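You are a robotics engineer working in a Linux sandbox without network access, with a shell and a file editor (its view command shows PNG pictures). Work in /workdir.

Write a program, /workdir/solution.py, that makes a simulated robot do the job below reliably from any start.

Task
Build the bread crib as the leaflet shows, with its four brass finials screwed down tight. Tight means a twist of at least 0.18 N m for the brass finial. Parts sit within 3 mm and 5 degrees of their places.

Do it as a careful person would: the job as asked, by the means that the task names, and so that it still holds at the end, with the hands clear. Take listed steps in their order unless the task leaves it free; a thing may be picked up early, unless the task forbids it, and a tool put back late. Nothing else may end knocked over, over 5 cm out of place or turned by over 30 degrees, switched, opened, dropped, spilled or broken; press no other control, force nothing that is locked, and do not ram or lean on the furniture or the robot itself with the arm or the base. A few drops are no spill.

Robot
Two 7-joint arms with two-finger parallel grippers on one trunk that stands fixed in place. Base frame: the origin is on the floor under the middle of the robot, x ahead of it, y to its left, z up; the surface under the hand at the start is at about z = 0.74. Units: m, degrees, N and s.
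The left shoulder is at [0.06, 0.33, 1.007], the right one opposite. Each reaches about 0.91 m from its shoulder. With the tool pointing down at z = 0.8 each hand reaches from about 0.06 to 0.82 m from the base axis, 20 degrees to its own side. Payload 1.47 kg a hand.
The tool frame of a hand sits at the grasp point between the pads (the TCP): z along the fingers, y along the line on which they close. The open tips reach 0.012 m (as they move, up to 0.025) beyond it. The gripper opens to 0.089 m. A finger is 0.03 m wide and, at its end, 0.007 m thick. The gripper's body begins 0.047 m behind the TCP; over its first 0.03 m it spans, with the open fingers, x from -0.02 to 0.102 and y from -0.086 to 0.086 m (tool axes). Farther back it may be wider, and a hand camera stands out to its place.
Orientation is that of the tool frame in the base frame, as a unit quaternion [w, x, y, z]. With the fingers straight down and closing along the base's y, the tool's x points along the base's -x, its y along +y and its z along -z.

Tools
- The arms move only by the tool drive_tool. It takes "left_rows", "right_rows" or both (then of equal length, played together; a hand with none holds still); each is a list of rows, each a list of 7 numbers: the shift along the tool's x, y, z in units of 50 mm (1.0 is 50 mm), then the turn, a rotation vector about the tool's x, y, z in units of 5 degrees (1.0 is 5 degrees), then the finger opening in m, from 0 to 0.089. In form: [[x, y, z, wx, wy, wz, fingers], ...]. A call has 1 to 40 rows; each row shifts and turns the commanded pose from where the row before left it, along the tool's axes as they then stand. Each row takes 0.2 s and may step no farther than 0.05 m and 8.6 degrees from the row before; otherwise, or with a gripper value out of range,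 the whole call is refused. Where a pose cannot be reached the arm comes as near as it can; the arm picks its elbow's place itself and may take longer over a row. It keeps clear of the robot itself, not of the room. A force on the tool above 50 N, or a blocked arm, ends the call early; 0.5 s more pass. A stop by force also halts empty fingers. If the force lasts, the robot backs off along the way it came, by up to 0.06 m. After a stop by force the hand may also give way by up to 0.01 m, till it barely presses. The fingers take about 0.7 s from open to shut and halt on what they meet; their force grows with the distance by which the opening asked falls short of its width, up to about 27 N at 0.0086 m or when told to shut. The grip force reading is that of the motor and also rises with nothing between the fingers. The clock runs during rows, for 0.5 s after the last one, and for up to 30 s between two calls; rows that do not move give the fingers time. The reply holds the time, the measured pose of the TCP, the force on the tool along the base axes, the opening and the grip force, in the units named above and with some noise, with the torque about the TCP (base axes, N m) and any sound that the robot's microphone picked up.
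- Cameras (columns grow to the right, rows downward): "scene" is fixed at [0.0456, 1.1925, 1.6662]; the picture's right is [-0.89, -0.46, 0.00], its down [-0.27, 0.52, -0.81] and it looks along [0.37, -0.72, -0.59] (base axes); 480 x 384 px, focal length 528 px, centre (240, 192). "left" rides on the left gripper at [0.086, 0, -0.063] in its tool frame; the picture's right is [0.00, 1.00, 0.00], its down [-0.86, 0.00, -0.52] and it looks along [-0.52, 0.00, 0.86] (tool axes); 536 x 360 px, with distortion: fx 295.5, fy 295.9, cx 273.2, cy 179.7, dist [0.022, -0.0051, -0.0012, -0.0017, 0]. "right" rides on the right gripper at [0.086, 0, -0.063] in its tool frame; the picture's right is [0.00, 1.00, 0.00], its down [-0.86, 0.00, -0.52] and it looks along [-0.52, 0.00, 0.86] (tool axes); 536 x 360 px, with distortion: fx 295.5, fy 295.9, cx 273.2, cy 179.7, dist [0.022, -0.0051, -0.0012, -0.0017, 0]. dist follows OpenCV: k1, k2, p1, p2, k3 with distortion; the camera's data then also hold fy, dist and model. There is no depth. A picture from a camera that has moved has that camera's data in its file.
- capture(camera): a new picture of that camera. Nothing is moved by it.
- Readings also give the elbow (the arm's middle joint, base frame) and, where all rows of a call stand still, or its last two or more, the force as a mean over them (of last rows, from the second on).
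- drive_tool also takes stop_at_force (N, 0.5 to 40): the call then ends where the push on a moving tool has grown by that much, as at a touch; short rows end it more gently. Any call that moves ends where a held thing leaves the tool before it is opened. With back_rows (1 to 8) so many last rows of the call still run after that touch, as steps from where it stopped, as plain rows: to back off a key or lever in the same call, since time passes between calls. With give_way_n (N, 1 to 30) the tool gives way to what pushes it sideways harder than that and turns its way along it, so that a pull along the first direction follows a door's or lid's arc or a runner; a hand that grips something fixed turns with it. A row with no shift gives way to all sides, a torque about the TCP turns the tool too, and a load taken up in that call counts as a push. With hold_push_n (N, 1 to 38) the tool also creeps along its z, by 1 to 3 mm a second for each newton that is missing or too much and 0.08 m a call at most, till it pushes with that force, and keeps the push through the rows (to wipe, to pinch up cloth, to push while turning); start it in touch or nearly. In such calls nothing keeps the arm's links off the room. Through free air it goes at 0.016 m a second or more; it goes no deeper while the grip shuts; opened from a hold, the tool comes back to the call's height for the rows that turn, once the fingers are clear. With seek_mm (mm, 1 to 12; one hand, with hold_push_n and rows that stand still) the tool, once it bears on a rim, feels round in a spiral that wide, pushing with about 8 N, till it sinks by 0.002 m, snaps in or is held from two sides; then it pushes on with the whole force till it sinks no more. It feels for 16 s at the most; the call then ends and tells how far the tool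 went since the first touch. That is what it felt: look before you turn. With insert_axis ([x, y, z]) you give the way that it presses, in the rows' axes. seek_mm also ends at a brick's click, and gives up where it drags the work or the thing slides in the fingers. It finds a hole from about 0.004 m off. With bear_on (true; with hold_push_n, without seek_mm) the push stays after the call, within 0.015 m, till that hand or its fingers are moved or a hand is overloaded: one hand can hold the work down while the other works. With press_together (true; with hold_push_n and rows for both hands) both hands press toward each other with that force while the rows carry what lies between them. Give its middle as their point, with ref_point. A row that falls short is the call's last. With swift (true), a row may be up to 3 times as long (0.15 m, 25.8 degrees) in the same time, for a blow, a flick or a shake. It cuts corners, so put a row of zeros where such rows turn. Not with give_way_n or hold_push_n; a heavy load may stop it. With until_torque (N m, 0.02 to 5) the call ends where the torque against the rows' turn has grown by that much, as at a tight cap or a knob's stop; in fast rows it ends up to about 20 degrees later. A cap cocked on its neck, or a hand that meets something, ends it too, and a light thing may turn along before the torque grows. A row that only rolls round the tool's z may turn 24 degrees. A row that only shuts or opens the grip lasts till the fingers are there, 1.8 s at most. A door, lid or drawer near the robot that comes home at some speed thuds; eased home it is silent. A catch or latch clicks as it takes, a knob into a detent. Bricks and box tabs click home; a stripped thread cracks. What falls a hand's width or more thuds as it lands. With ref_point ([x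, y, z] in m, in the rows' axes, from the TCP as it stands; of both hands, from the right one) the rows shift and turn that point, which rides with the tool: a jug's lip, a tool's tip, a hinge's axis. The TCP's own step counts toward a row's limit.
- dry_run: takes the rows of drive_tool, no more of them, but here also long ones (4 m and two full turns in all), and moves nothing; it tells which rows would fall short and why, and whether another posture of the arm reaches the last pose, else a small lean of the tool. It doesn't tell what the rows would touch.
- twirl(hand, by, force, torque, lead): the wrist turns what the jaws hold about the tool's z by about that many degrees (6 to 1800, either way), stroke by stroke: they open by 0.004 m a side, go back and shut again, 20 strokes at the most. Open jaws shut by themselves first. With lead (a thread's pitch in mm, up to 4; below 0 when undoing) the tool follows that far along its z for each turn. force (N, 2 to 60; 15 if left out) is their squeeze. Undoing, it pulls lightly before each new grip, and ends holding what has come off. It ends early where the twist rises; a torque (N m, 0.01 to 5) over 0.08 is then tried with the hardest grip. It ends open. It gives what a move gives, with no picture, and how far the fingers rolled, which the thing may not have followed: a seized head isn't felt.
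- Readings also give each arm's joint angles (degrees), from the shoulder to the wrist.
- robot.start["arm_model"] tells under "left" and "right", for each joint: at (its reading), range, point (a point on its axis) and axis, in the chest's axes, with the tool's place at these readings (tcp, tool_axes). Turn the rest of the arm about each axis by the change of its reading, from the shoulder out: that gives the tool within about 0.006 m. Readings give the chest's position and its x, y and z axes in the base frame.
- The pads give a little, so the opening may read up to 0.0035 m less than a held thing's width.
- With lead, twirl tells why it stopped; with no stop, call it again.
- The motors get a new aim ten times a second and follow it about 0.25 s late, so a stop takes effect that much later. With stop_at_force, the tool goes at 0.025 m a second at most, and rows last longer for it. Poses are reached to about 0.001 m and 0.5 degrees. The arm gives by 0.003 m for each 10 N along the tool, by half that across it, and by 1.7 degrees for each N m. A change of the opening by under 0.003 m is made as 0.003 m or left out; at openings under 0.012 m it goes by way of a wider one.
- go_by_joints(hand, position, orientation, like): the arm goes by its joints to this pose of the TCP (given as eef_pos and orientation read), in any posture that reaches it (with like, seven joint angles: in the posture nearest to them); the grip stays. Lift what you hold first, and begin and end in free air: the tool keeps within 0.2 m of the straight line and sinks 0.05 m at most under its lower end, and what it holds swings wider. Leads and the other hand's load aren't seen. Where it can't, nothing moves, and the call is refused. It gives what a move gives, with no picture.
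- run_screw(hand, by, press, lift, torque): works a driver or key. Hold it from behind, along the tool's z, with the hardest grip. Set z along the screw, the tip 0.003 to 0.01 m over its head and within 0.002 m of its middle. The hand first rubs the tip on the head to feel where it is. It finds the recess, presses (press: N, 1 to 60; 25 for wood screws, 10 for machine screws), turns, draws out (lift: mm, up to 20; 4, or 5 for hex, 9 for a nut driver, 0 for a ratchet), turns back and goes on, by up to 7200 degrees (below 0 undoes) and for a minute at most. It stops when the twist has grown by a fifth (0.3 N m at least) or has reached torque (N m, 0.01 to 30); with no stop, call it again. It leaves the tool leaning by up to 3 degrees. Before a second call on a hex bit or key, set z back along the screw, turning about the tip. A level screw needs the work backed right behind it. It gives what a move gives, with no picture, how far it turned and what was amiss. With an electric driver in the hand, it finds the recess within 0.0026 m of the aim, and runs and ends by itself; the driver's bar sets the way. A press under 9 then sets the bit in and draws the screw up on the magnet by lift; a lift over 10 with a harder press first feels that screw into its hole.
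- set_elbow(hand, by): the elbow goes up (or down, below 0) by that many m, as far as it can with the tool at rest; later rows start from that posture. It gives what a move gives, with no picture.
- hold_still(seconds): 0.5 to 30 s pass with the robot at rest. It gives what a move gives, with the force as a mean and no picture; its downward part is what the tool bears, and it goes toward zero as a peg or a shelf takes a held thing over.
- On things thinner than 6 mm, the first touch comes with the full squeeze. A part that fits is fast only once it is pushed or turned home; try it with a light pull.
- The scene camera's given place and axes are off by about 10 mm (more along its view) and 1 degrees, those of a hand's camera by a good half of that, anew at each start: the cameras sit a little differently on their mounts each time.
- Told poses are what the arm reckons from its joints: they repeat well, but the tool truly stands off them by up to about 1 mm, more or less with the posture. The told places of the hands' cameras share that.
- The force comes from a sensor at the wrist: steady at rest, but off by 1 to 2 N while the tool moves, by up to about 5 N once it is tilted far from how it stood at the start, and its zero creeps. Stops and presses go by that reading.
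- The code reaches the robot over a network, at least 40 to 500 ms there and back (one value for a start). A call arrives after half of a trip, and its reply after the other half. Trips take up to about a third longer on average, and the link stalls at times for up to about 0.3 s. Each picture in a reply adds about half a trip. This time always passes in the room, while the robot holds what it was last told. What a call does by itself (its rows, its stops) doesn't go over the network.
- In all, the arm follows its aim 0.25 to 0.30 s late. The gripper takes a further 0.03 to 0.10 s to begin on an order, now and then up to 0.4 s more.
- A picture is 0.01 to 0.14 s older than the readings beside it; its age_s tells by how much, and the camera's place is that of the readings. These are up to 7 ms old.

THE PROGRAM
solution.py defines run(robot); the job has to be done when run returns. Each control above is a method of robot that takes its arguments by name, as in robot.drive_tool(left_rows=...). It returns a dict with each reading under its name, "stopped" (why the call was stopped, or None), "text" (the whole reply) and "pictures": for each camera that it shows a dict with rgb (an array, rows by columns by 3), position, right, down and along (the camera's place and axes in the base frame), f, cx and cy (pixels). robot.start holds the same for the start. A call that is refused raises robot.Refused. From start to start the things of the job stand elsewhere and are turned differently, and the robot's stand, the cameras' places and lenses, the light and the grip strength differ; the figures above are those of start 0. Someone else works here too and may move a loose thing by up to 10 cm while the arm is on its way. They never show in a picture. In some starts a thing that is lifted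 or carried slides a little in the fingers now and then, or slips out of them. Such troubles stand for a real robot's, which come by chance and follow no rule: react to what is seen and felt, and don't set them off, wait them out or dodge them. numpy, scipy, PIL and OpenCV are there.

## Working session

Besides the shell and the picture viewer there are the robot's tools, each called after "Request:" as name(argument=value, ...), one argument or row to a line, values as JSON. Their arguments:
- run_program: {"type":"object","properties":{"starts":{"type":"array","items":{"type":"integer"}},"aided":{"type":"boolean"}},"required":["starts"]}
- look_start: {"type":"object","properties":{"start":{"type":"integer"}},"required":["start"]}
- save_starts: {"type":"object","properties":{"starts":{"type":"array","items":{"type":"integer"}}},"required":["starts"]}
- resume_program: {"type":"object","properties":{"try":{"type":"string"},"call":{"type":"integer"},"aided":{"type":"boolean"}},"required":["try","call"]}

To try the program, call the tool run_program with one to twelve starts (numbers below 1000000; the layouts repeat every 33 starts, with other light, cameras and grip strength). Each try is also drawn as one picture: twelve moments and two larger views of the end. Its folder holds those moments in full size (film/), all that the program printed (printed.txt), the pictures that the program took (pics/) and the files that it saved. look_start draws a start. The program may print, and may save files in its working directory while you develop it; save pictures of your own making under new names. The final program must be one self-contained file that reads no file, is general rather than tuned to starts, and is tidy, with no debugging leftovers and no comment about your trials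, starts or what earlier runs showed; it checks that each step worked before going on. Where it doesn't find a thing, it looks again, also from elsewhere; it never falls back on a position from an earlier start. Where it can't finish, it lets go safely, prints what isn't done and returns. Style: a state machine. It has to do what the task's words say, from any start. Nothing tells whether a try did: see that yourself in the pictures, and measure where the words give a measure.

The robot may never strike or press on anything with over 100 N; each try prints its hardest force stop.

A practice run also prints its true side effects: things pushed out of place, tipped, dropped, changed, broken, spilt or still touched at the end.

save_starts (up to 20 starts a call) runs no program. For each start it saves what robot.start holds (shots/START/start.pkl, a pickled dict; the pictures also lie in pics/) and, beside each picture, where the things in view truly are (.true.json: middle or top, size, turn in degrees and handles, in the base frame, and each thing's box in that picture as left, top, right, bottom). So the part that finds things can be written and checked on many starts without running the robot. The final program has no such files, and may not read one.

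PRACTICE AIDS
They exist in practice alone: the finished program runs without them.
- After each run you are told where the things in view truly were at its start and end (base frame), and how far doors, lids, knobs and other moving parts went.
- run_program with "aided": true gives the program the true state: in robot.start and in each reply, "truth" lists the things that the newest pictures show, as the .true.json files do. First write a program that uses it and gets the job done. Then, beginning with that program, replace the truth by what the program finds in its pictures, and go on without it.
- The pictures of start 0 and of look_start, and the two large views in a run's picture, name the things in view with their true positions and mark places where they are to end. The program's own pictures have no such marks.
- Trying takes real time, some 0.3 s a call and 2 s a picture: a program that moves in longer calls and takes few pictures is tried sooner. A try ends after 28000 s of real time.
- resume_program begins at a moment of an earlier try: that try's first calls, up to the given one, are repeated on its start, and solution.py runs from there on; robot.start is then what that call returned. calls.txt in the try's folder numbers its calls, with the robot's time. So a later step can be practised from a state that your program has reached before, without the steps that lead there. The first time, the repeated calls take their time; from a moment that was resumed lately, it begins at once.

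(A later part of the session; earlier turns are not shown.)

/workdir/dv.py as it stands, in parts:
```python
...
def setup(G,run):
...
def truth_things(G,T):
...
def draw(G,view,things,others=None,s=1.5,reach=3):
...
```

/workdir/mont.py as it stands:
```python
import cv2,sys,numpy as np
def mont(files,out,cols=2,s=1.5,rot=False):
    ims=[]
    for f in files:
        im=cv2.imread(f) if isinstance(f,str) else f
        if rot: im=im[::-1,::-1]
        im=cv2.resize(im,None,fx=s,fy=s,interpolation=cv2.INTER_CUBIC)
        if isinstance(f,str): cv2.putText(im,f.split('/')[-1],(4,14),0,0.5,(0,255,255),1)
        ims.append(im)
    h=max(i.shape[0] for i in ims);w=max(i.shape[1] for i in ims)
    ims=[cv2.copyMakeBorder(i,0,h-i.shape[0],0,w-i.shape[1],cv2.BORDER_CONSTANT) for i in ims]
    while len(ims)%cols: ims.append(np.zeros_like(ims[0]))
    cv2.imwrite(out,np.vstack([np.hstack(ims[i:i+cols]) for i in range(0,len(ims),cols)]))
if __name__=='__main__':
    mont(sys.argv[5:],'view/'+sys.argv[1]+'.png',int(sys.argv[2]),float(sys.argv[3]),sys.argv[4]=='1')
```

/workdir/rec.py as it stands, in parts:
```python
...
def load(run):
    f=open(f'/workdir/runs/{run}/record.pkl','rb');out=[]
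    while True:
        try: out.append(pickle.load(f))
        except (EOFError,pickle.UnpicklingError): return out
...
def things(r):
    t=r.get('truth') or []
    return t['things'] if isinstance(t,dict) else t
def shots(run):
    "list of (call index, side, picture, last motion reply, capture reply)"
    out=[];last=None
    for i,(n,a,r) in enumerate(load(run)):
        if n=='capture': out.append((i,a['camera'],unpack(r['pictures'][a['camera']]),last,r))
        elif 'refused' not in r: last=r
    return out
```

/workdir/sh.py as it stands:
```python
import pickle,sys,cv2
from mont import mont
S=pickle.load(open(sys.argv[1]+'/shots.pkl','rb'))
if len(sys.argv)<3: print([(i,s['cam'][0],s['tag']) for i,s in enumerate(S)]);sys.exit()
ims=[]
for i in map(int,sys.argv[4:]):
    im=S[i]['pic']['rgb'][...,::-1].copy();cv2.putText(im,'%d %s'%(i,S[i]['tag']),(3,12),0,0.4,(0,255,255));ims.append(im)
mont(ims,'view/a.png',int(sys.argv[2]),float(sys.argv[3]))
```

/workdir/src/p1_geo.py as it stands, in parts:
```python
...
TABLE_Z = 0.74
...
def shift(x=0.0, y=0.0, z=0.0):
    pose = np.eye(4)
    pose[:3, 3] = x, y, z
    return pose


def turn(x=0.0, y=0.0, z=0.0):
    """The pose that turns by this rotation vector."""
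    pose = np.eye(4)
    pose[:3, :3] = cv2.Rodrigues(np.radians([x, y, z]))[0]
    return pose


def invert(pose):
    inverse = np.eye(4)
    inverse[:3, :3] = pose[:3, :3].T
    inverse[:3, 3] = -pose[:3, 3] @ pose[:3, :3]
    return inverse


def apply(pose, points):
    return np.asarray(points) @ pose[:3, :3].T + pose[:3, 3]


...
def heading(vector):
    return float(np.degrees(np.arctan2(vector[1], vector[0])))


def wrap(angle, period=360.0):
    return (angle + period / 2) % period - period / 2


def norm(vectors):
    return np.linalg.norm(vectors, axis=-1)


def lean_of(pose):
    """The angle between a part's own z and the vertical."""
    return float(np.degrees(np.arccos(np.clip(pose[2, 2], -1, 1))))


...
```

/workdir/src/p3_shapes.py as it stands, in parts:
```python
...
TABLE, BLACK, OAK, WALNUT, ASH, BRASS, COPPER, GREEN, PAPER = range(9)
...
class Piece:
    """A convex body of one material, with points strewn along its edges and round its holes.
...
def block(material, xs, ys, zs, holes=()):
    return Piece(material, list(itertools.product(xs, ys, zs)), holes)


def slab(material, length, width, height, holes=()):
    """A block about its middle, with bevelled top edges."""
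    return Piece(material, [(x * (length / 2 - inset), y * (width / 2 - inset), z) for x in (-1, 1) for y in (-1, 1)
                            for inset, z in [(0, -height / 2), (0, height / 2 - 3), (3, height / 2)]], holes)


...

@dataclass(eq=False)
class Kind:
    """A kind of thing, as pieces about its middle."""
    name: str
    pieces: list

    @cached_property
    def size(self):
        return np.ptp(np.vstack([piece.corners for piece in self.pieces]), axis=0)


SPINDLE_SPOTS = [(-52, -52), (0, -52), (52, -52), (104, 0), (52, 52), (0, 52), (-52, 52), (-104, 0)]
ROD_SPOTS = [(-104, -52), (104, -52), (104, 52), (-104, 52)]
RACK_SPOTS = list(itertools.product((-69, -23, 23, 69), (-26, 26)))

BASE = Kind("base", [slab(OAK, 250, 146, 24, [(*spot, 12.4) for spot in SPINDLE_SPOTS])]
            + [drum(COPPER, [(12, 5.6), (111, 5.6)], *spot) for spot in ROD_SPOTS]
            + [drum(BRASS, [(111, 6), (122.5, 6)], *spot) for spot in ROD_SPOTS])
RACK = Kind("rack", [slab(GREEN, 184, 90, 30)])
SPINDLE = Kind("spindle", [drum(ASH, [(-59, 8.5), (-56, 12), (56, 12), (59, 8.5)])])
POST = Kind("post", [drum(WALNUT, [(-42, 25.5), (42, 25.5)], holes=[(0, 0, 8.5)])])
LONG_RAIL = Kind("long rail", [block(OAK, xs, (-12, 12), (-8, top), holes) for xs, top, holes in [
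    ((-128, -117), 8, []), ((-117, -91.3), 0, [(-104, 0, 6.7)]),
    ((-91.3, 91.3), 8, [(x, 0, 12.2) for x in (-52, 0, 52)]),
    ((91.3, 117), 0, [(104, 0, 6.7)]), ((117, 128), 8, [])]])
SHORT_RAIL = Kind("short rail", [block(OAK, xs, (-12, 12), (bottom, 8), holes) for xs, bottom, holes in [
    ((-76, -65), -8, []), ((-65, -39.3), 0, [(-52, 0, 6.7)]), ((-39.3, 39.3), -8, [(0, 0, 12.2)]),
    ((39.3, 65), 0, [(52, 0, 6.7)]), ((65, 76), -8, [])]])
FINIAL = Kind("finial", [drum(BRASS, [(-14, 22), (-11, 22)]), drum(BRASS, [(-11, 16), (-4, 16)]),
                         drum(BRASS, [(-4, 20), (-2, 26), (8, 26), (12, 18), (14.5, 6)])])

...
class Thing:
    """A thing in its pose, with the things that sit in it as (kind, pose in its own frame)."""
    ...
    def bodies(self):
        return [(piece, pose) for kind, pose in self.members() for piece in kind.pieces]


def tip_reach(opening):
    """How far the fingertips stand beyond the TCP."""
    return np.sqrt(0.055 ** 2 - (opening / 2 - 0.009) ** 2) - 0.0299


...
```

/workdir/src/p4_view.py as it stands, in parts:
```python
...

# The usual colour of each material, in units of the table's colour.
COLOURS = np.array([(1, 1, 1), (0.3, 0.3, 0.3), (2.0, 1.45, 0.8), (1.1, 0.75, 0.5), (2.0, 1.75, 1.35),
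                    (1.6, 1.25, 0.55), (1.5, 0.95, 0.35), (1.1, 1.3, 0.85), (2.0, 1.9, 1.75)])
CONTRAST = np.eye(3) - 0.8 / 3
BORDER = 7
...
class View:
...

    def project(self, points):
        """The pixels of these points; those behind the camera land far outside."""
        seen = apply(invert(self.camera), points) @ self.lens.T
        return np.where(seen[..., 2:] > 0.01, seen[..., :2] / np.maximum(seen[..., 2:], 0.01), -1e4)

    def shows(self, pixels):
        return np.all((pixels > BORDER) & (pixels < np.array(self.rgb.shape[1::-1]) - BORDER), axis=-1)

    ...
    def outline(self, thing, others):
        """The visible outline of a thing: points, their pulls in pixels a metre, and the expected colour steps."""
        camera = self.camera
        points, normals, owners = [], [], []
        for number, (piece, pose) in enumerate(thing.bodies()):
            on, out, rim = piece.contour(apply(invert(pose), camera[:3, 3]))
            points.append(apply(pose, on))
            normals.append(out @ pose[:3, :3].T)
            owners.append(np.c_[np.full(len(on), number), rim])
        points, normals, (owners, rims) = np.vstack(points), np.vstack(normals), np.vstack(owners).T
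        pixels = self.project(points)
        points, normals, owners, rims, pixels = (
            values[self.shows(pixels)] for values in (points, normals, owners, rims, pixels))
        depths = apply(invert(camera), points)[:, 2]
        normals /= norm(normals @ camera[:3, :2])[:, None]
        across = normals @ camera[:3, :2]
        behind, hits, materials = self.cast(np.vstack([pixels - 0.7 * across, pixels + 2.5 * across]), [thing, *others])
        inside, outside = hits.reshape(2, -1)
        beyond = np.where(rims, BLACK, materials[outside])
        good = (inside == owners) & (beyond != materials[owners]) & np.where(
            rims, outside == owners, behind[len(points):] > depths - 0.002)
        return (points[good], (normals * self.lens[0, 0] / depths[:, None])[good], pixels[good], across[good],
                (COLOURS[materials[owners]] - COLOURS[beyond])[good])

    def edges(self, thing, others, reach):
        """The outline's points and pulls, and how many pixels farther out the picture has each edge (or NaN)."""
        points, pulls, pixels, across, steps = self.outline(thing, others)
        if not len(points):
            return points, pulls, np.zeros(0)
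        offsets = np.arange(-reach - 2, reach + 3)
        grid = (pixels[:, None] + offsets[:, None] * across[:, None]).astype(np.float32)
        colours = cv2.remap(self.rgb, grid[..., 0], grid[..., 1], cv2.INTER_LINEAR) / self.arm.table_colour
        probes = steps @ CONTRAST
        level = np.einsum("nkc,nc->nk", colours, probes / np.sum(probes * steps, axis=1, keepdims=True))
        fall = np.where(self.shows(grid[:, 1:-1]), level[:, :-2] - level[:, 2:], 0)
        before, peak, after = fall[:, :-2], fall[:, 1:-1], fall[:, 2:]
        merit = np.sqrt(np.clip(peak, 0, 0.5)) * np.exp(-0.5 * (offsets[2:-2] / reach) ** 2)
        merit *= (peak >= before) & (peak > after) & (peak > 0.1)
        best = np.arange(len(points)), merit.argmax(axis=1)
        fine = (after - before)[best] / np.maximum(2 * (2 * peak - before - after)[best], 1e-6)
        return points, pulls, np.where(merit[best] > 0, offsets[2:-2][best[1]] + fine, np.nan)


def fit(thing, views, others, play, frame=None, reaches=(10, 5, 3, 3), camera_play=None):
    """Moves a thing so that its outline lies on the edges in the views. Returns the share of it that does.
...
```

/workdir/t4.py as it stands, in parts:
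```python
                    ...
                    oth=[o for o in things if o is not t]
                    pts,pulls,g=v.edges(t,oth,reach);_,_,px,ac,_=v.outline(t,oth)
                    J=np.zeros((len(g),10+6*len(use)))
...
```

View /workdir/view/a.png

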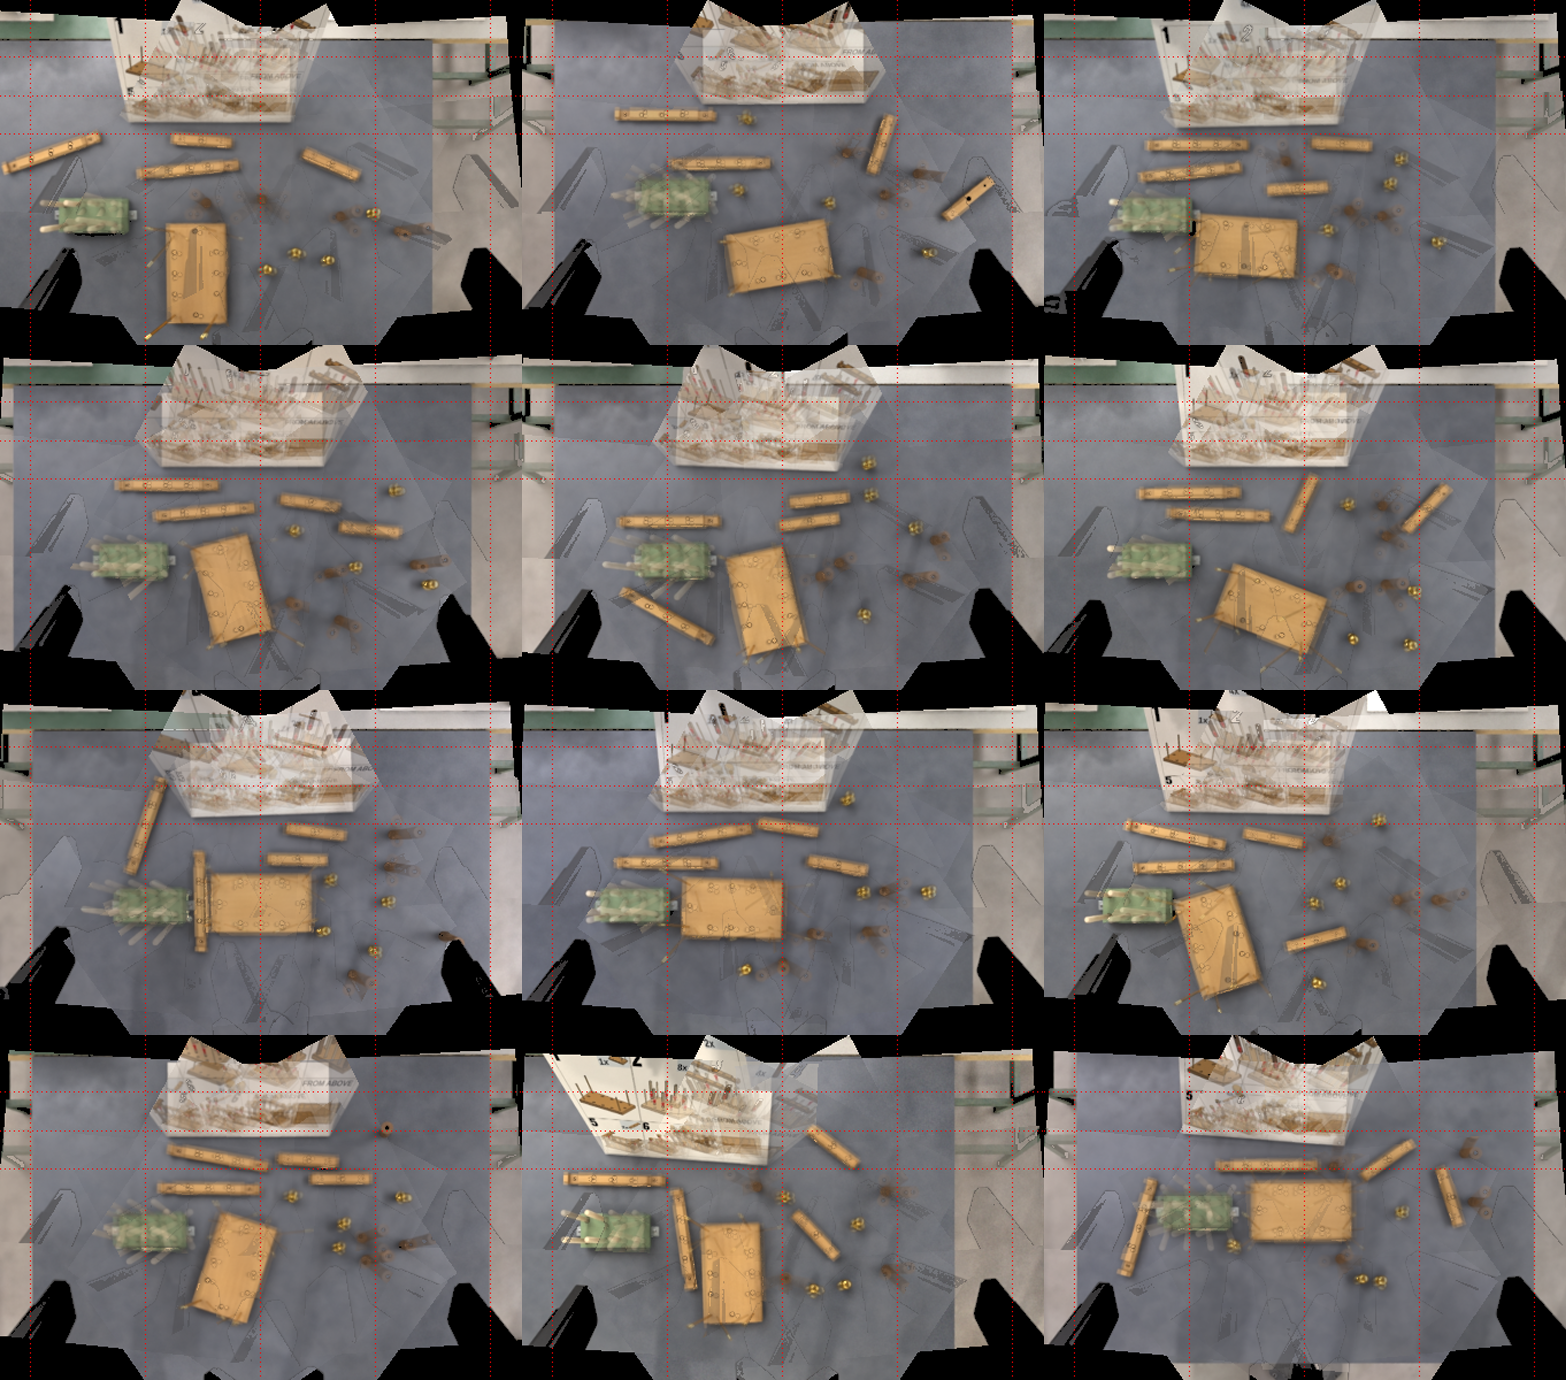

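```bash
cd /workdir && python3 - <<'E'
s=open('src/p3_shapes.py').read()
old=s[s.index('@dataclass(eq=False)\nclass Kind'):s.index('SPINDLE_SPOTS =')]
s=s.replace(old,'''@dataclass(eq=False)
class Kind:
    """A kind of thing, as pieces about its middle. It can lie on the table turned by any of its rests."""
    name: str
    pieces: list
    rests: tuple = (np.eye(4),)
    round: bool = False

    @property
    def material(self):
        return self.pieces[0].material

    @cached_property
    def corners(self):
        return np.vstack([piece.corners for piece in self.pieces if piece.material == self.material])

    @cached_property
    def size(self):
        return np.ptp(self.corners, axis=0)

    def resting(self, x, y, turned):
        """The pose on the table at this place."""
        return shift(x, y, TABLE_Z - apply(turned, self.corners)[:, 2].min()) @ turned


''')
s=s.replace("slab(GREEN, 184, 90, 30)])","slab(GREEN, 172, 84, 30)])\nLEAFLET = Kind(\"leaflet\", [block(PAPER, (-95, 95), (-210, 210), (-2, 2)), Piece(PAPER, [\n    (x + back, y, z) for x, z in [(-92, 2), (31, 265)] for y in (-210, 210) for back in (0, 6)])])")
s=s.replace("(56, 12), (59, 8.5)])])","(56, 12), (59, 8.5)])],\n               (np.eye(4), turn(y=90)), round=True)")
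s=s.replace("holes=[(0, 0, 8.5)])])","holes=[(0, 0, 8.5)])], (np.eye(4), turn(y=90)), round=True)")
s=s.replace("(12, 18), (14.5, 6)])])","(12, 18), (14.5, 6)])],\n              (np.eye(4), turn(y=80), turn(y=-80)), round=True)")
open('src/p3_shapes.py','w').write(s)

s=open('src/p4_view.py').read()
old=s[s.index("# The usual colour"):s.index("CONTRAST =")]
s=s.replace(old,'''# For each material, in units of the table's colour: its usual colour, and its ranges of warmth, greenness and light.
COLOURS = np.array([(1, 1, 1), (0.35, 0.35, 0.35), (1.9, 1.45, 0.9), (0.95, 0.7, 0.45), (1.7, 1.5, 1.1),
                    (1.7, 1.35, 0.6), (1.35, 0.85, 0.25), (1.1, 1.2, 0.87), (1.8, 1.7, 1.5)])
RANGES = {BLACK: [(-0.4, 0.3), (-0.2, 0.2), (-9.0, -0.85)],
          OAK: [(0.58, 1.10), (-0.005, 0.06), (-0.5, 2.0)],
          WALNUT: [(0.40, 0.95), (-0.10, -0.022), (-1.2, 0.3)],
          ASH: [(0.28, 0.52), (0.0, 0.065), (-0.1, 2.0)],
          BRASS: [(0.40, 2.00), (0.085, 0.35), (-1.0, 2.0)],
          COPPER: [(1.00, 2.50), (0.02, 0.35), (-1.0, 0.4)],
          GREEN: [(0.08, 0.40), (0.10, 0.25), (-0.8, 1.0)],
          PAPER: [(0.06, 0.50), (-0.03, 0.04), (0.25, 2.0)]}
FRINGES = np.array([0.12, 0.025, 0.25])
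''')
s=s.replace('''    def project(self, points):''','''    @cached_property
    def likeness(self):
        """For each material a picture of how well the pixels fit it, from 0 to 1."""
        red, green, blue = cv2.split(np.log(cv2.GaussianBlur(self.rgb, (0, 0), 0.7) / self.arm.table_colour + 0.03))
        features = [red - blue, green - red + 0.38 * (red - blue), green]
        maps = np.zeros((len(COLOURS), *red.shape), np.float16)
        for material, ranges in RANGES.items():
            misfit = [np.maximum(low - value, value - high) / fringe
                      for value, (low, high), fringe in zip(features, ranges, FRINGES)]
            maps[material] = np.clip(1 - np.max(misfit, axis=0), 0, 1)
        return maps

    def uncovered(self, things):
        """A picture that is 1 where neither these things nor the fingers are in the way."""
        mask = np.zeros(self.rgb.shape[:2], np.uint8)
        for thing in things:
            for piece, pose in thing.bodies():
                corners = self.project(apply(pose, piece.corners))
                if corners.min() > -1e4:
                    cv2.fillConvexPoly(mask, cv2.convexHull(np.round(corners).astype(np.int32)), 1)
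        free = (1 - cv2.dilate(mask, np.ones((3, 3)))) * (1 - self.likeness[BLACK])
        return np.pad(free[BORDER:-BORDER, BORDER:-BORDER].astype(np.float32), BORDER)

    def project(self, points):''')
s=s.replace("""their pulls in pixels a metre, and the expected colour steps.""","""pulls in pixels a metre, pixels, outward ways, both materials.""")
s=s.replace("""                (COLOURS[materials[owners]] - COLOURS[beyond])[good])""","""                materials[owners][good], beyond[good])""")
s=s.replace("points, pulls, pixels, across, steps = self.outline(thing, others)","points, pulls, pixels, across, inner, outer = self.outline(thing, others)")
s=s.replace("        probes = steps @ CONTRAST\n","        steps = COLOURS[inner] - COLOURS[outer]\n        probes = steps @ CONTRAST\n")
s=s.replace("""        merit *= (peak >= before) & (peak > after) & (peak > 0.1)
""","""        columns, lines = np.clip(np.round(grid).astype(int), 0, np.array(self.rgb.shape[1::-1]) - 1).transpose(2, 0, 1)
        like = self.likeness[inner[:, None], lines, columns]
        within = np.max([like[:, k:k + 2 * reach + 1] for k in range(3)], axis=0)
        merit *= (peak >= before) & (peak > after) & (peak > 0.1) & (within > 0.1)
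        merit *= 0.5 + within - 0.7 * like[:, 8:]
""")
s=s.replace("offsets = np.arange(-reach - 2, reach + 3)","offsets = np.arange(-reach - 4, reach + 5)")
s=s.replace("fall = np.where(self.shows(grid[:, 1:-1]), level[:, :-2] - level[:, 2:], 0)","fall = np.where(self.shows(grid[:, 3:-3]), level[:, 2:-4] - level[:, 4:-2], 0)")
s=s.replace("offsets[2:-2]","offsets[4:-4]")
s+='''

# ---------------------------------------------------------------- searching the table

CELL = 0.003
CELLS = np.dstack(np.meshgrid(np.arange(0.2, 1.04, CELL), np.arange(-0.76, 0.78, CELL), indexing="ij"))
ON_TABLE = (0.006, 0.006, 0.0002, 0.2, 0.2, 6.0)


def table_colour(views):
    """The table's colour to this camera: that of the bluer half of what lies before the robot."""
    spots = [(x, y, TABLE_Z) for x in np.arange(0.35, 0.8, 0.01) for y in np.arange(-0.42, 0.42, 0.01)]
    colours = []
    for view in views:
        pixels = view.project(spots)
        pixels = pixels[view.shows(pixels) & (pixels[:, 1] < 0.6 * len(view.rgb))].astype(int)
        colours.append(view.rgb[pixels[:, 1], pixels[:, 0]])
    colours = np.vstack(colours) + 1
    warmth = colours[:, 0] / colours[:, 2]
    return np.median(colours[warmth < np.percentile(warmth, 65)], axis=0)


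def plan_view(views, masks, material, height):
    """A map of how much the views show this material at this height."""
    total, weight = 0, 0.2
    for view, mask in zip(views, masks):
        pixels = view.project(np.dstack([CELLS, np.full(CELLS.shape[:2], height)])).astype(np.float32)
        total += cv2.remap(view.likeness[material] * mask, pixels, None, cv2.INTER_LINEAR)
        weight += cv2.remap(mask, pixels, None, cv2.INTER_LINEAR)
    return total / weight


def stamp(corners):
    """A filter that answers to this footprint with nothing of its kind around it."""
    half = int(np.abs(corners[:, :2]).max() / CELL) + 6
    inside = np.zeros((2 * half + 1, 2 * half + 1), np.uint8)
    cv2.fillConvexPoly(inside, cv2.convexHull(np.int32(16 * (corners[:, 1::-1] / CELL + half))), 1, shift=4)
    around = cv2.dilate(inside, np.ones((9, 9))) - cv2.dilate(inside, np.ones((3, 3)))
    return np.float32(inside / inside.sum() - around / around.sum())


def guesses(kind, rest, count, views, masks):
    """The likeliest poses of things that rest in this way, by colour and footprint."""
    corners = apply(kind.resting(0, 0, rest), kind.corners)
    corners = corners[corners[:, 2] < TABLE_Z + 0.13]
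    heights = np.arange(TABLE_Z + 0.8 * np.ptp(corners[:, 2]), TABLE_Z, -0.03)
    evidence = np.mean([plan_view(views, masks, kind.material, height) for height in heights], axis=0)
    steps = 1 if kind.round and lean_of(rest) < 1 else int(np.clip(200 * kind.size.max(), 6, 45))
    yaws = np.linspace(-90, 90, steps, endpoint=False)
    scores = np.array([cv2.filter2D(evidence, -1, stamp(apply(turn(z=yaw), corners)), borderType=cv2.BORDER_CONSTANT)
                       for yaw in yaws])
    best = scores.max(axis=0)
    peaks = np.argwhere((best == cv2.dilate(best, np.ones((15, 15)))) & (best > 0.2))
    peaks = sorted(map(tuple, peaks), key=lambda peak: -best[peak])[:count]
    return [kind.resting(*CELLS[peak], turn(z=yaws[scores[:, peak[0], peak[1]].argmax()]) @ rest) for peak in peaks]


def find(kind, count, views, known):
    """Up to so many things of a kind on the table, apart from the known things."""
    masks = [view.uncovered(known) for view in views]
    rated = []
    for rest in kind.rests:
        for pose in guesses(kind, rest, count + 2, views, masks):
            thing = Thing(kind, pose)
            rated.append((fit(thing, views, known, ON_TABLE, reaches=(6, 4, 3)), thing))
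            DEBUG.append((kind.name, round(lean_of(rest)), thing.pose[:2, 3].round(3), round(rated[-1][0], 2)))
    found = []
    for share, thing in sorted(rated, key=lambda pair: -pair[0]):
        if share > 0.45 and not any(thing.overlaps(other) for other in found + known):
            found.append(thing)
    return found[:count]
'''
open('src/p4_view.py','w').write(s)
s=open('src/p3_shapes.py').read()
s=s.replace('''

def tip_reach''','''
    def overlaps(self, other):
        return any(np.all(np.abs(apply(invert(one.pose), two.pose[:3, 3])) < one.kind.size / 2)
                   for one, two in [(self, other), (other, self)])


def tip_reach''')
open('src/p3_shapes.py','w').write(s)
E
sed -i 's/_,_,px,ac,_=v.outline/_,_,px,ac,_,_=v.outline/' t4.py
cat > t9.py <<'E'
from t4 import *
import pickle
DEBUG=[];ims=[];cal={}
for k in range(12):
    t0=time.time()
    arms,views,T=setup(G,f'017_start{k}');truth=truth_things(G,T)
    sv=[v for v in views if v.tool[2,3]>1.05]
    for a in arms.values(): a.table_colour=table_colour([v for v in sv if v.arm is a])
    masks=[v.uncovered([]) for v in sv]
    base=Thing(BASE,guesses(BASE,np.eye(4),1,sv,masks)[0]);tb=[t for t in truth if t.kind is BASE][0]
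    e0=(base.pose-tb.pose)[:2,3]*1000,wrap(heading(base.pose[:,0])-heading(tb.pose[:,0]),180)
    sh=fit(base,views,[],[.01,.01,.0002,.5,.5,3],reaches=(24,24,16,16,10,10,6,6,3,3,3),camera_play=[.005,.005,.01,.7,.7,.7])
    cal[k]={s:(a.camera_error,a.table_colour) for s,a in arms.items()}
    print(k,'base',e0[0],round(e0[1],1),round(sh,2),(base.pose-tb.pose)[:3,3]*1000)
    known=[base];DEBUG.clear()
    for kind,n in[(LEAFLET,1),(RACK,1),(LONG_RAIL,2),(SHORT_RAIL,2),(POST,4),(FINIAL,4)]:
        f=find(kind,n,sv,known);known+=f
        if kind is RACK: known+=[Thing(SPINDLE,f[0].pose@shift(x/1000,y/1000,.049)) for x,y in RACK_SPOTS]
        errs=[min([norm(t.pose[:3,3]-o.pose[:3,3]) for o in truth if o.kind is kind] or [0])*1000 for t in f]
        print('  ',kind.name,len(f),np.round(errs,1) if kind is not FINIAL else '',[(d[1],d[3]) for d in DEBUG],f[0].pose[:2,3] if f and n==1 else '',round(heading(f[0].pose[:,0])) if f and n==1 else '');DEBUG.clear()
    print('   t',round(time.time()-t0,1))
    if k in(0,3,6,10): ims.append(draw(G,views[3],known))
pickle.dump(cal,open('cal.pkl','wb'))
mont(ims,'view/a.png',2,1)
E
python3 t9.py
```

```text
0 base [ 1. -3.] 1.0 0.94 [ 0.55 -0.26 -0.27]Traceback (most recent call last):
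  File "/workdir/t9.py", line 17, in <module>
    f=find(kind,n,sv,known);known+=f
  File "<string>", line 579, in find
NameError: name 'DEBUG' is not defined
```

View /workdir/view/a.png

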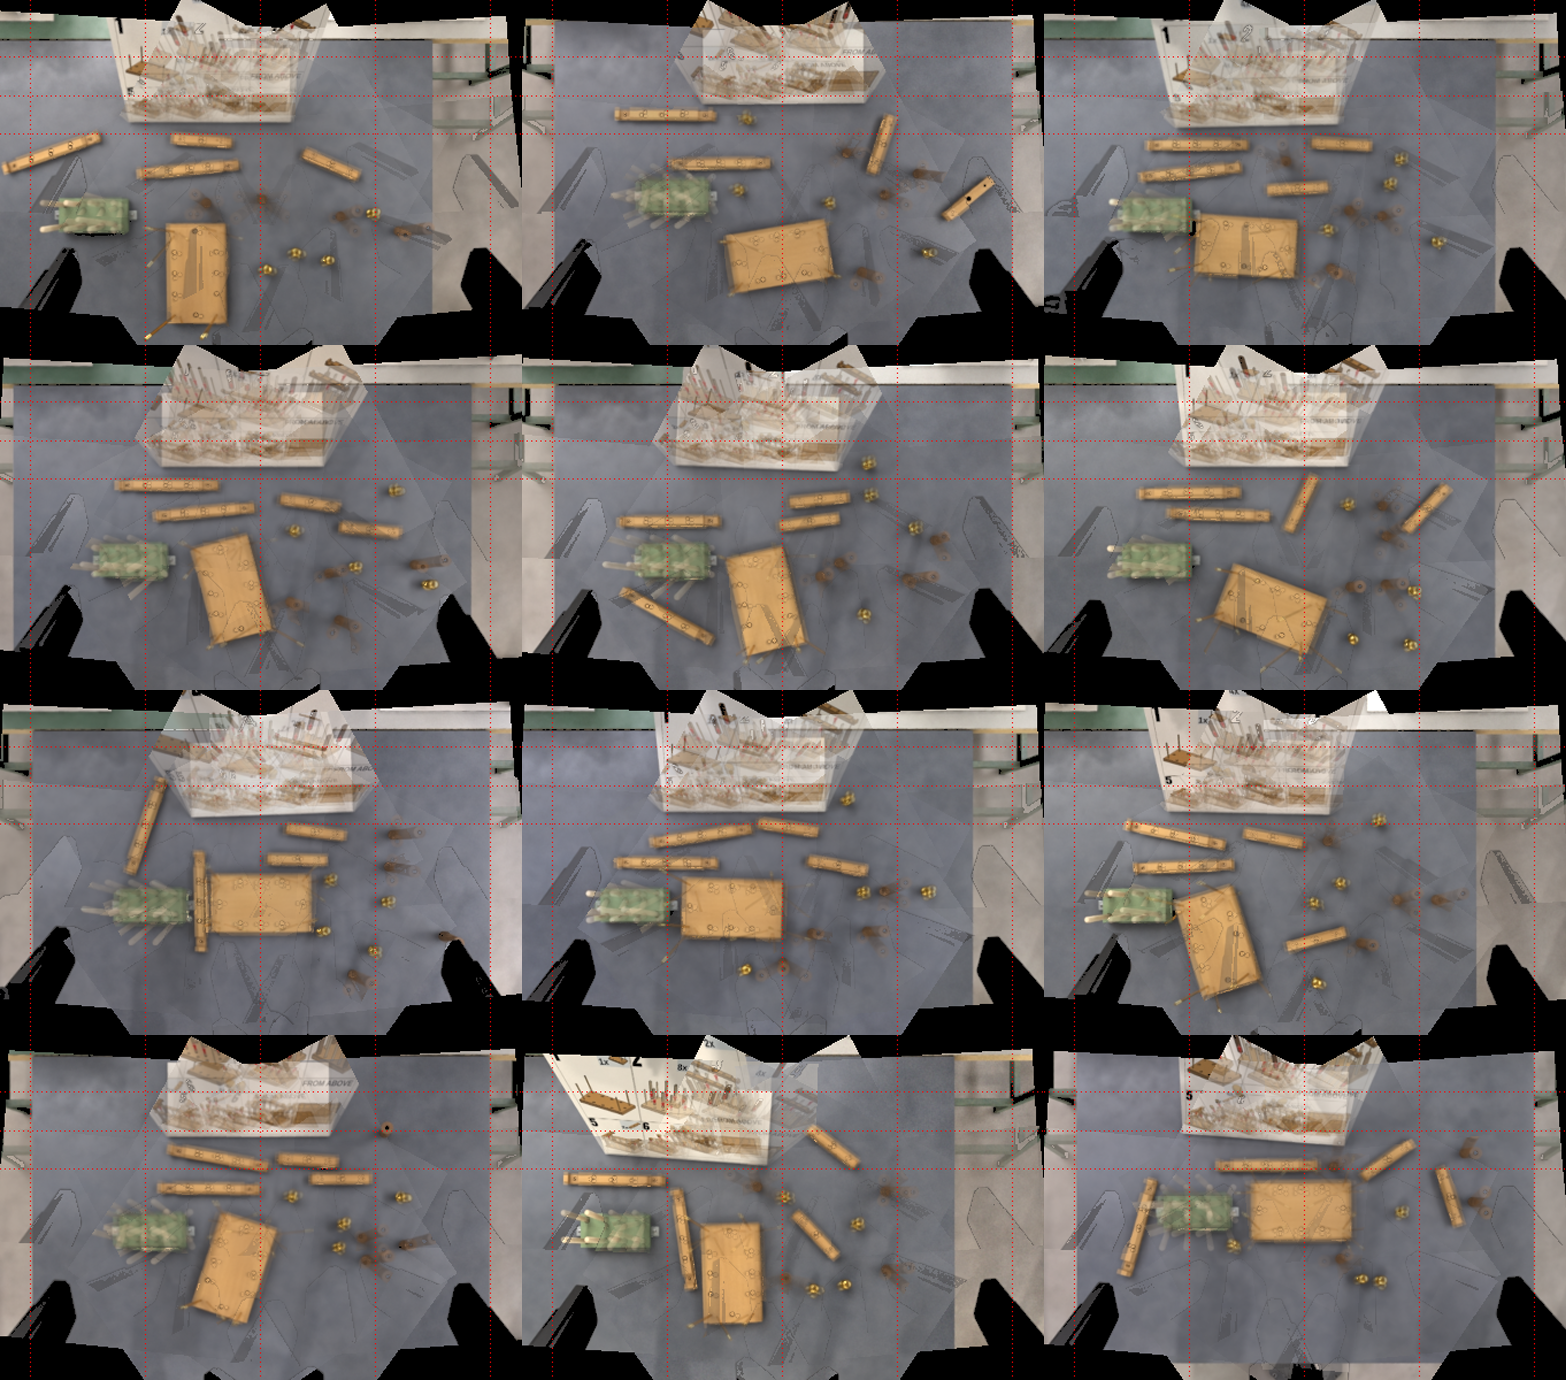

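```bash
cd /workdir && sed -i 's/^DEBUG=\[\];ims/DEBUG=G["DEBUG"]=[];ims/' t9.py && python3 t9.py 2>&1 | cut -c1-170
```

```text
0 base [ 1. -3.] 1.0 0.94 [ 0.55 -0.26 -0.27]
   leaflet 1 [0] [(0, 0.0), (0, 0.73), (0, 0.15)] [0.93 0.13] 0
   rack 1 [0] [(0, 0.72)] [0.59 0.43] -90
   long rail 2 [0.3 0.8] [(0, 0.89), (0, 0.85), (0, 0.26), (0, 0.31)]  
   short rail 2 [0.4 0.8] [(0, 0.89), (0, 0.91)]  
   post 4 [0.1 0.4 0.5 0.4] [(0, 0.98), (0, 1.0), (0, 1.0), (0, 0.98), (90, 0.24), (90, 0.29), (90, 0.16), (90, 0.1)]  
   finial 4  [(0, 0.53), (0, 0.54), (0, 0.57), (0, 0.65), (80, 0.36), (80, 0.38), (80, 0.31), (80, 0.31), (80, 0.42), (80, 0.38), (80, 0.35), (80, 0.43)]  
   t 7.5
1 base [ 4. -9.] -2.0 0.94 [-0.36 -0.28  0.33]
   leaflet 0 [] [(0, 0.01), (0, 0.32), (0, 0.0)]  
   rack 1 [0] [(0, 0.59)] [0.64 0.28] -90
   long rail 2 [1.1 1.1] [(0, 0.91), (0, 0.84), (0, 0.38), (0, 0.35)]  
   short rail 2 [1.6 1.5] [(0, 0.92), (0, 0.93), (0, 0.14), (0, 0.06)]  
   post 4 [0.7 1.1 0.4 1. ] [(0, 0.97), (0, 0.99), (0, 0.97), (0, 1.0), (90, 0.18), (90, 0.32), (90, 0.11), (90, 0.2)]  
   finial 4  [(0, 0.67), (0, 0.71), (0, 0.7), (0, 0.62), (80, 0.42), (80, 0.45), (80, 0.44), (80, 0.38), (80, 0.44), (80, 0.39), (80, 0.47), (80, 0.48)]  
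   t 7.4
2 base [ 2. -3.] 0.0 0.93 [1.33 0.15 0.25]
   leaflet 0 [] [(0, 0.02), (0, 0.01), (0, 0.03)]  
   rack 1 [0] [(0, 0.68)] [0.59 0.38] -90
   long rail 2 [1.1 1.3] [(0, 0.85), (0, 0.82), (0, 0.28), (0, 0.36)]  
   short rail 2 [160.2   1.2] [(0, 0.89), (0, 0.88), (0, 0.09), (0, 0.1)]  
   post 4 [1.5 0.9 1.1 1.1] [(0, 0.99), (0, 0.98), (0, 0.98), (0, 0.98), (90, 0.24), (90, 0.21), (90, 0.14), (90, 0.18), (90, 0.19)]  
   finial 4  [(0, 0.65), (0, 0.68), (0, 0.65), (0, 0.62), (0, 0.05), (0, 0.12), (80, 0.43), (80, 0.38), (80, 0.34), (80, 0.44), (80, 0.27), (80, 0.44), (80, 0.37), (80, 0
   t 7.9
3 base [-2. -2.] -1.0 0.9 [ 0.04 -0.38  0.26]
   leaflet 0 [] [(0, 0.02), (0, 0.08), (0, 0.11)]  
   rack 1 [0] [(0, 0.66)] [0.59 0.33] -90
   long rail 2 [0.4 0.6] [(0, 0.92), (0, 0.88), (0, 0.27), (0, 0.28)]  
   short rail 2 [0.9 1.3] [(0, 0.86), (0, 0.88), (0, 0.1), (0, 0.09)]  
   post 4 [1.4 1.3 1.  1.5] [(0, 0.98), (0, 0.97), (0, 0.99), (0, 1.0), (90, 0.27), (90, 0.19), (90, 0.35), (90, 0.14)]  
   finial 4  [(0, 0.61), (0, 0.51), (0, 0.5), (0, 0.57), (80, 0.35), (80, 0.3), (80, 0.46), (80, 0.37), (80, 0.4), (80, 0.56), (80, 0.44), (80, 0.42)]  
   t 7.5
4 base [0. 2.] 1.0 0.95 [-0.36  0.42 -0.06]
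   leaflet 0 [] [(0, 0.32), (0, 0.32), (0, 0.43)]  
   rack 1 [0] [(0, 0.62)] [0.59 0.28] -90
   long rail 2 [0.6 0.4] [(0, 0.82), (0, 0.92), (0, 0.45), (0, 0.32)]  
   short rail 2 [63.   0.6] [(0, 0.9), (0, 0.9), (0, 0.08), (0, 0.1)]  
   post 4 [0.5 0.5 0.3 0.8] [(0, 0.98), (0, 0.97), (0, 0.98), (0, 0.95), (90, 0.37), (90, 0.27), (90, 0.2), (90, 0.12)]  
   finial 4  [(0, 0.65), (0, 0.67), (0, 0.64), (0, 0.63), (80, 0.35), (80, 0.37), (80, 0.41), (80, 0.39), (80, 0.38), (80, 0.45), (80, 0.38), (80, 0.4)]  
   t 7.4
5 base [-3. -2.] 1.0 0.91 [ 0.39 -0.4   0.36]
   leaflet 1 [0] [(0, 0.02), (0, 0.02), (0, 0.67)] [0.93 0.1 ] 0
   rack 1 [0] [(0, 0.69)] [0.59 0.38] -90
   long rail 2 [1.  0.5] [(0, 0.89), (0, 0.84), (0, 0.32), (0, 0.41)]  
   short rail 2 [  0.6 322.4] [(0, 0.95), (0, 0.94)]  
   post 4 [0.3 0.2 0.3 0.4] [(0, 1.0), (0, 0.97), (0, 0.98), (0, 0.97), (90, 0.29), (90, 0.29), (90, 0.17), (90, 0.17)]  
   finial 4  [(0, 0.61), (0, 0.56), (0, 0.63), (0, 0.64), (0, 0.12), (0, 0.14), (80, 0.38), (80, 0.4), (80, 0.42), (80, 0.28), (80, 0.42), (80, 0.37), (80, 0.34), (80, 0.
   t 7.4
6 base [ 1. -1.] 0.0 0.92 [-0.29  0.17 -0.22]
   leaflet 0 [] [(0, 0.01), (0, 0.01), (0, 0.35)]  
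   rack 1 [0] [(0, 0.64)] [0.59 0.28] -90
   long rail 2 [0.7 0.5] [(0, 0.8), (0, 0.92), (0, 0.28), (0, 0.38)]  
   short rail 2 [0.6 0.5] [(0, 0.92), (0, 0.86), (0, 0.11), (0, 0.07)]  
   post 4 [0.3 0.5 0.4 0.4] [(0, 1.0), (0, 0.95), (0, 1.0), (0, 1.0), (90, 0.3), (90, 0.23), (90, 0.2), (90, 0.21), (90, 0.17), (90, 0.17)]  
   finial 4  [(0, 0.69), (0, 0.69), (0, 0.65), (0, 0.59), (80, 0.38), (80, 0.42), (80, 0.51), (80, 0.3), (80, 0.48), (80, 0.42), (80, 0.47), (80, 0.33)]  
   t 7.5
7 base [2. 0.] 1.0 0.95 [0.31 0.68 0.15]
   leaflet 1 [0] [(0, 0.73), (0, 0.49), (0, 0.44)] [0.93 0.1 ] 0
   rack 1 [0] [(0, 0.69)] [0.59 0.38] -90
   long rail 2 [1.1 0.8] [(0, 0.9), (0, 0.82), (0, 0.44), (0, 0.35)]  
   short rail 2 [160.1   0.4] [(0, 0.9), (0, 0.86)]  
   post 4 [0.4 1.  1.  1. ] [(0, 0.99), (0, 0.96), (0, 0.98), (0, 1.0), (90, 0.3), (90, 0.18), (90, 0.24), (90, 0.23), (90, 0.19)]  
   finial 4  [(0, 0.63), (0, 0.56), (0, 0.54), (0, 0.55), (0, 0.21), (0, 0.17), (80, 0.37), (80, 0.41), (80, 0.42), (80, 0.37), (80, 0.42), (80, 0.39), (80, 0.42), (80, 0
   t 7.8
8 base [-4.  2.] 1.0 0.95 [-0.57  0.27 -0.15]
   leaflet 1 [0] [(0, 0.06), (0, 0.0), (0, 0.72)] [0.93 0.15] -1
   rack 1 [0] [(0, 0.71)] [0.59 0.43] -90
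   long rail 2 [0.7 0.6] [(0, 0.89), (0, 0.86), (0, 0.36), (0, 0.31)]  
   short rail 2 [  0.5 281.4] [(0, 0.91), (0, 0.97)]  
   post 4 [1.1 1.3 0.4 0.5] [(0, 0.97), (0, 0.99), (0, 1.0), (0, 0.98), (90, 0.2), (90, 0.22), (90, 0.22), (90, 0.27), (90, 0.17)]  
   finial 4  [(0, 0.55), (0, 0.48), (0, 0.21), (0, 0.47), (0, 0.54), (80, 0.33), (80, 0.43), (80, 0.4), (80, 0.39), (80, 0.39), (80, 0.39), (80, 0.37), (80, 0.35), (80, 0
   t 7.6
9 base [-4.  3.] 0.0 0.93 [-0.21  0.25 -0.19]
   leaflet 0 [] [(0, 0.0), (0, 0.35), (0, 0.01)]  
   rack 1 [0] [(0, 0.6)] [0.64 0.28] -90
   long rail 2 [0.6 0.8] [(0, 0.9), (0, 0.93), (0, 0.3), (0, 0.41)]  
   short rail 2 [97.2  0.6] [(0, 0.93), (0, 0.95), (0, 0.07), (0, 0.16)]  
   post 4 [0.6 0.4 0.3 1. ] [(0, 1.0), (0, 1.0), (0, 0.97), (0, 0.96), (90, 0.15), (90, 0.22), (90, 0.15), (90, 0.16), (90, 0.16), (90, 0.19)]  
   finial 4  [(0, 0.58), (0, 0.59), (0, 0.53), (0, 0.55), (80, 0.42), (80, 0.36), (80, 0.35), (80, 0.34), (80, 0.4), (80, 0.4), (80, 0.31), (80, 0.36)]  
   t 7.5
10 base [-2. -5.] 0.0 0.96 [-0.79 -0.02 -0.12]
   leaflet 1 [0] [(0, 0.56), (0, 0.01), (0, 0.01)] [0.92 0.24] -4
   rack 1 [0] [(0, 0.69)] [0.64 0.43] -90
   long rail 2 [0.6 0.9] [(0, 0.95), (0, 0.94), (0, 0.26), (0, 0.28)]  
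   short rail 2 [231.5   0.3] [(0, 0.9), (0, 0.88)]  
   post 4 [1.3 1.4 0.7 0.6] [(0, 0.94), (0, 0.98), (0, 1.0), (0, 0.99), (90, 0.19), (90, 0.21), (90, 0.18), (90, 0.16), (90, 0.27)]  
   finial 4  [(0, 0.51), (0, 0.51), (0, 0.53), (0, 0.54), (0, 0.11), (80, 0.34), (80, 0.34), (80, 0.28), (80, 0.37), (80, 0.32), (80, 0.33), (80, 0.4), (80, 0.41), (80, 0
   t 7.7
11 base [4. 3.] 0.0 0.93 [ 0.16 -0.93  0.05]
   leaflet 1 [0] [(0, 0.8), (0, 0.01), (0, 0.36)] [0.97 0.1 ] -4
   rack 1 [0] [(0, 0.66)] [0.69 0.28] -90
   long rail 2 [1.1 0.8] [(0, 0.95), (0, 0.85), (0, 0.4), (0, 0.34)]  
   short rail 2 [186.3   0.6] [(0, 0.94), (0, 0.95), (0, 0.12)]  
   post 4 [1.1 0.3 0.3 1.2] [(0, 1.0), (0, 0.99), (0, 1.0), (0, 0.99), (90, 0.17), (90, 0.2), (90, 0.15), (90, 0.32)]  
   finial 4  [(0, 0.6), (0, 0.54), (0, 0.65), (0, 0.63), (80, 0.42), (80, 0.49), (80, 0.38), (80, 0.29), (80, 0.43), (80, 0.46), (80, 0.38), (80, 0.37)]  
   t 7.5
```

View /workdir/view/a.png

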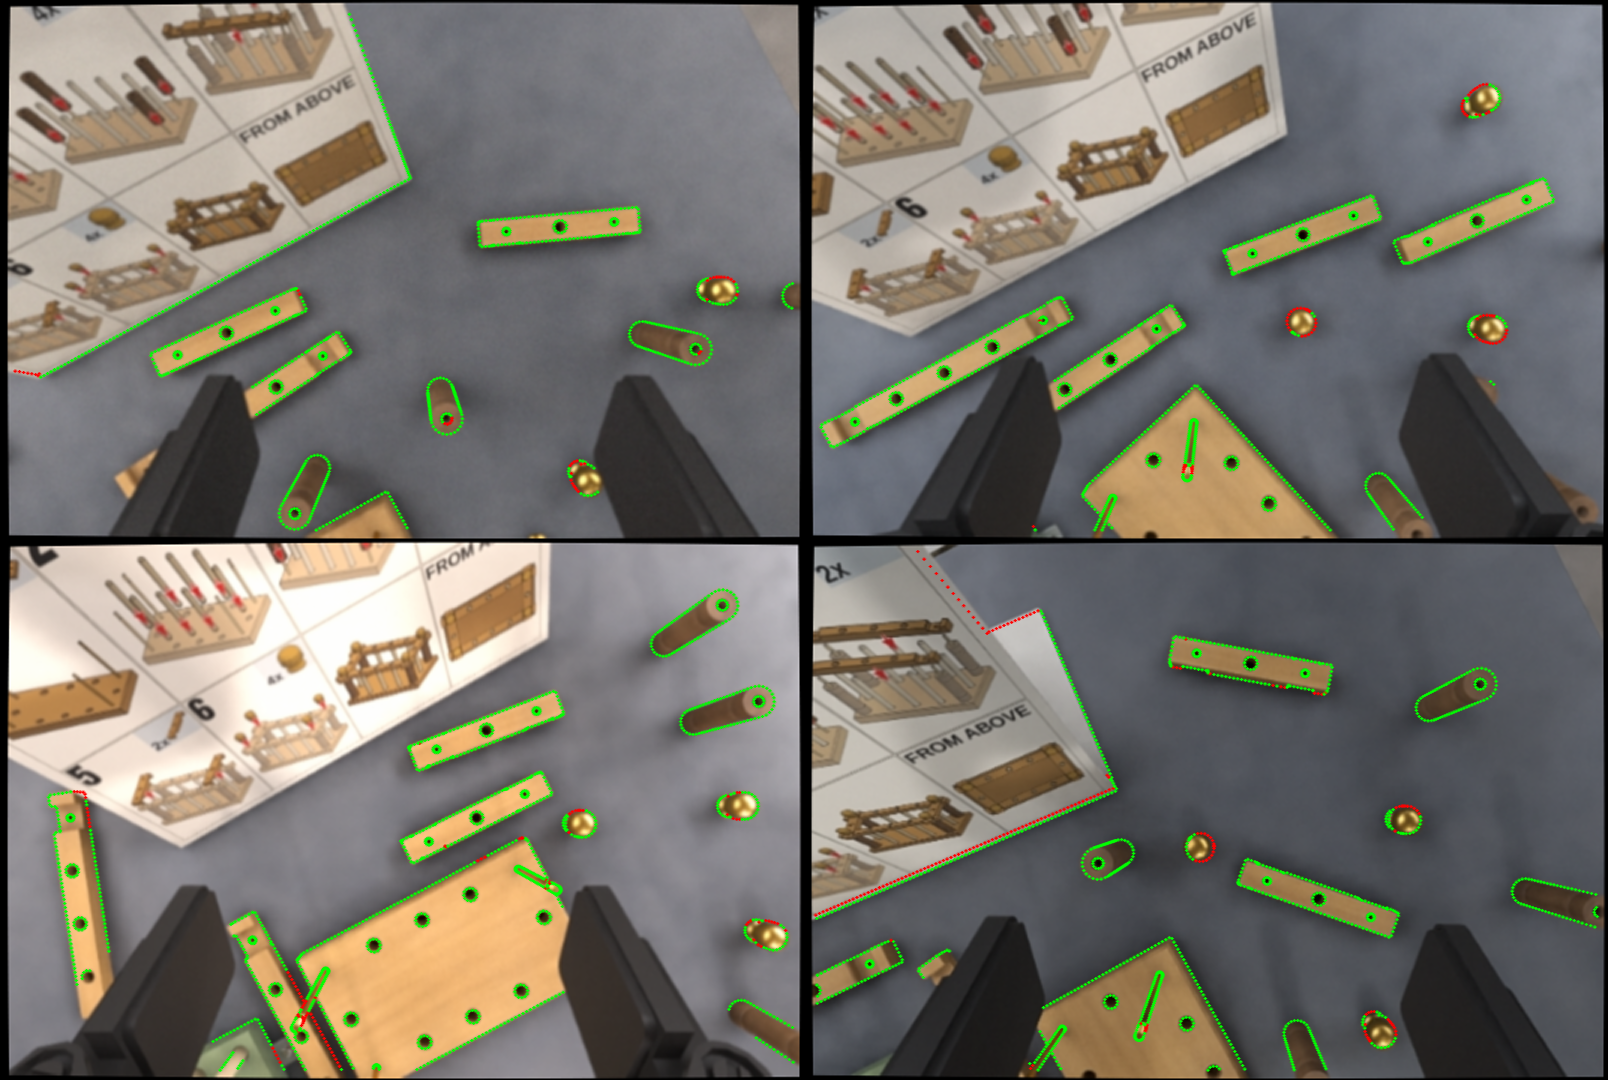

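```bash
cd /workdir && python3 sh.py runs/009_start0 | cut -c1-900; python3 sh.py runs/011_start0 | cut -c1-1200; python3 - <<'E'
import pickle
S=pickle.load(open('/workdir/runs/011_start0/shots.pkl','rb'));print({k:(v if k!='pic' else '') for k,v in S[1].items() if k!='truth'}.__repr__()[:1200])
E
```

```text
[(0, 'l', 'spindles'), (1, 'r', 'side'), (2, 'r', 'pre'), (3, 'r', 'gripped'), (4, 'r', 'held'), (5, 'l', 'under'), (6, 'l', 'fin'), (7, 'r', 'over'), (8, 'r', 'on'), (9, 'r', 'tw'), (10, 'r', 'tw'), (11, 'r', 'tw')]
[(0, 'r', 'over'), (1, 'r', 'on'), (2, 'r', 'st'), (3, 'r', 'st'), (4, 'r', 'st'), (5, 'r', 'st'), (6, 'r', 'st'), (7, 'r', 'st'), (8, 'r', 'st'), (9, 'r', 'end'), (10, 'r', 'tight'), (11, 'r', 'tight')]
{'cam': 'right', 'tag': 'on', 'pic': '', 'r': {'stopped': "stopped in row 21 (right hand): the force on the tool changed by as much as was asked; the commanded pose now lies on the row's line, as far along as the tool got", 'text': "t: 598.5\nleft_eef_pos: [0.3006, 0.6003, 1.0499]\nleft_orientation: [0.001, 1.0, -0.002, 0.001]\nleft_force: [-0.2, -0.2, -0.5]\nleft_torque: [0.01, -0.05, 0.0]\nleft_grip_width: 0.0399\nleft_grasp_force: 0.1\nleft_joint angles: [-20.7, -25.0, -22.6, 125.5, -9.4, 78.1, -39.5]\nleft_elbow: [-0.022, 0.321, 1.293]\nright_eef_pos: [0.3393, 0.1101, 0.9017]\nright_orientation: [0.0, -0.187, 0.982, -0.001]\nright_force: [0.4, 0.0, -0.1]\nright_torque: [-0.07, 0.12, -0.01]\nright_grip_width: 0.0257\nright_grasp_force: 26.9\nright_joint angles: [51.9, 13.7, 6.2, 111.0, -1.9, 55.5, -142.7]\nright_elbow: [0.1299, -0.2321, 1.2791]\nright joints allow a turn about the tool's z of: [360.0, -30.0]\nchest position: [0.0, -0.0001, 1.0071]\nchest axes: [[1.0, 0.0, 0.0], [0.0, 1.0, 0.0], [0.0, 0.0, 1.0]]\nstopped in row 21 (right hand): the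 force on the tool changed by as much as was asked; the commanded pose now lies on the row's line, as far along as the tool got", 't':
```

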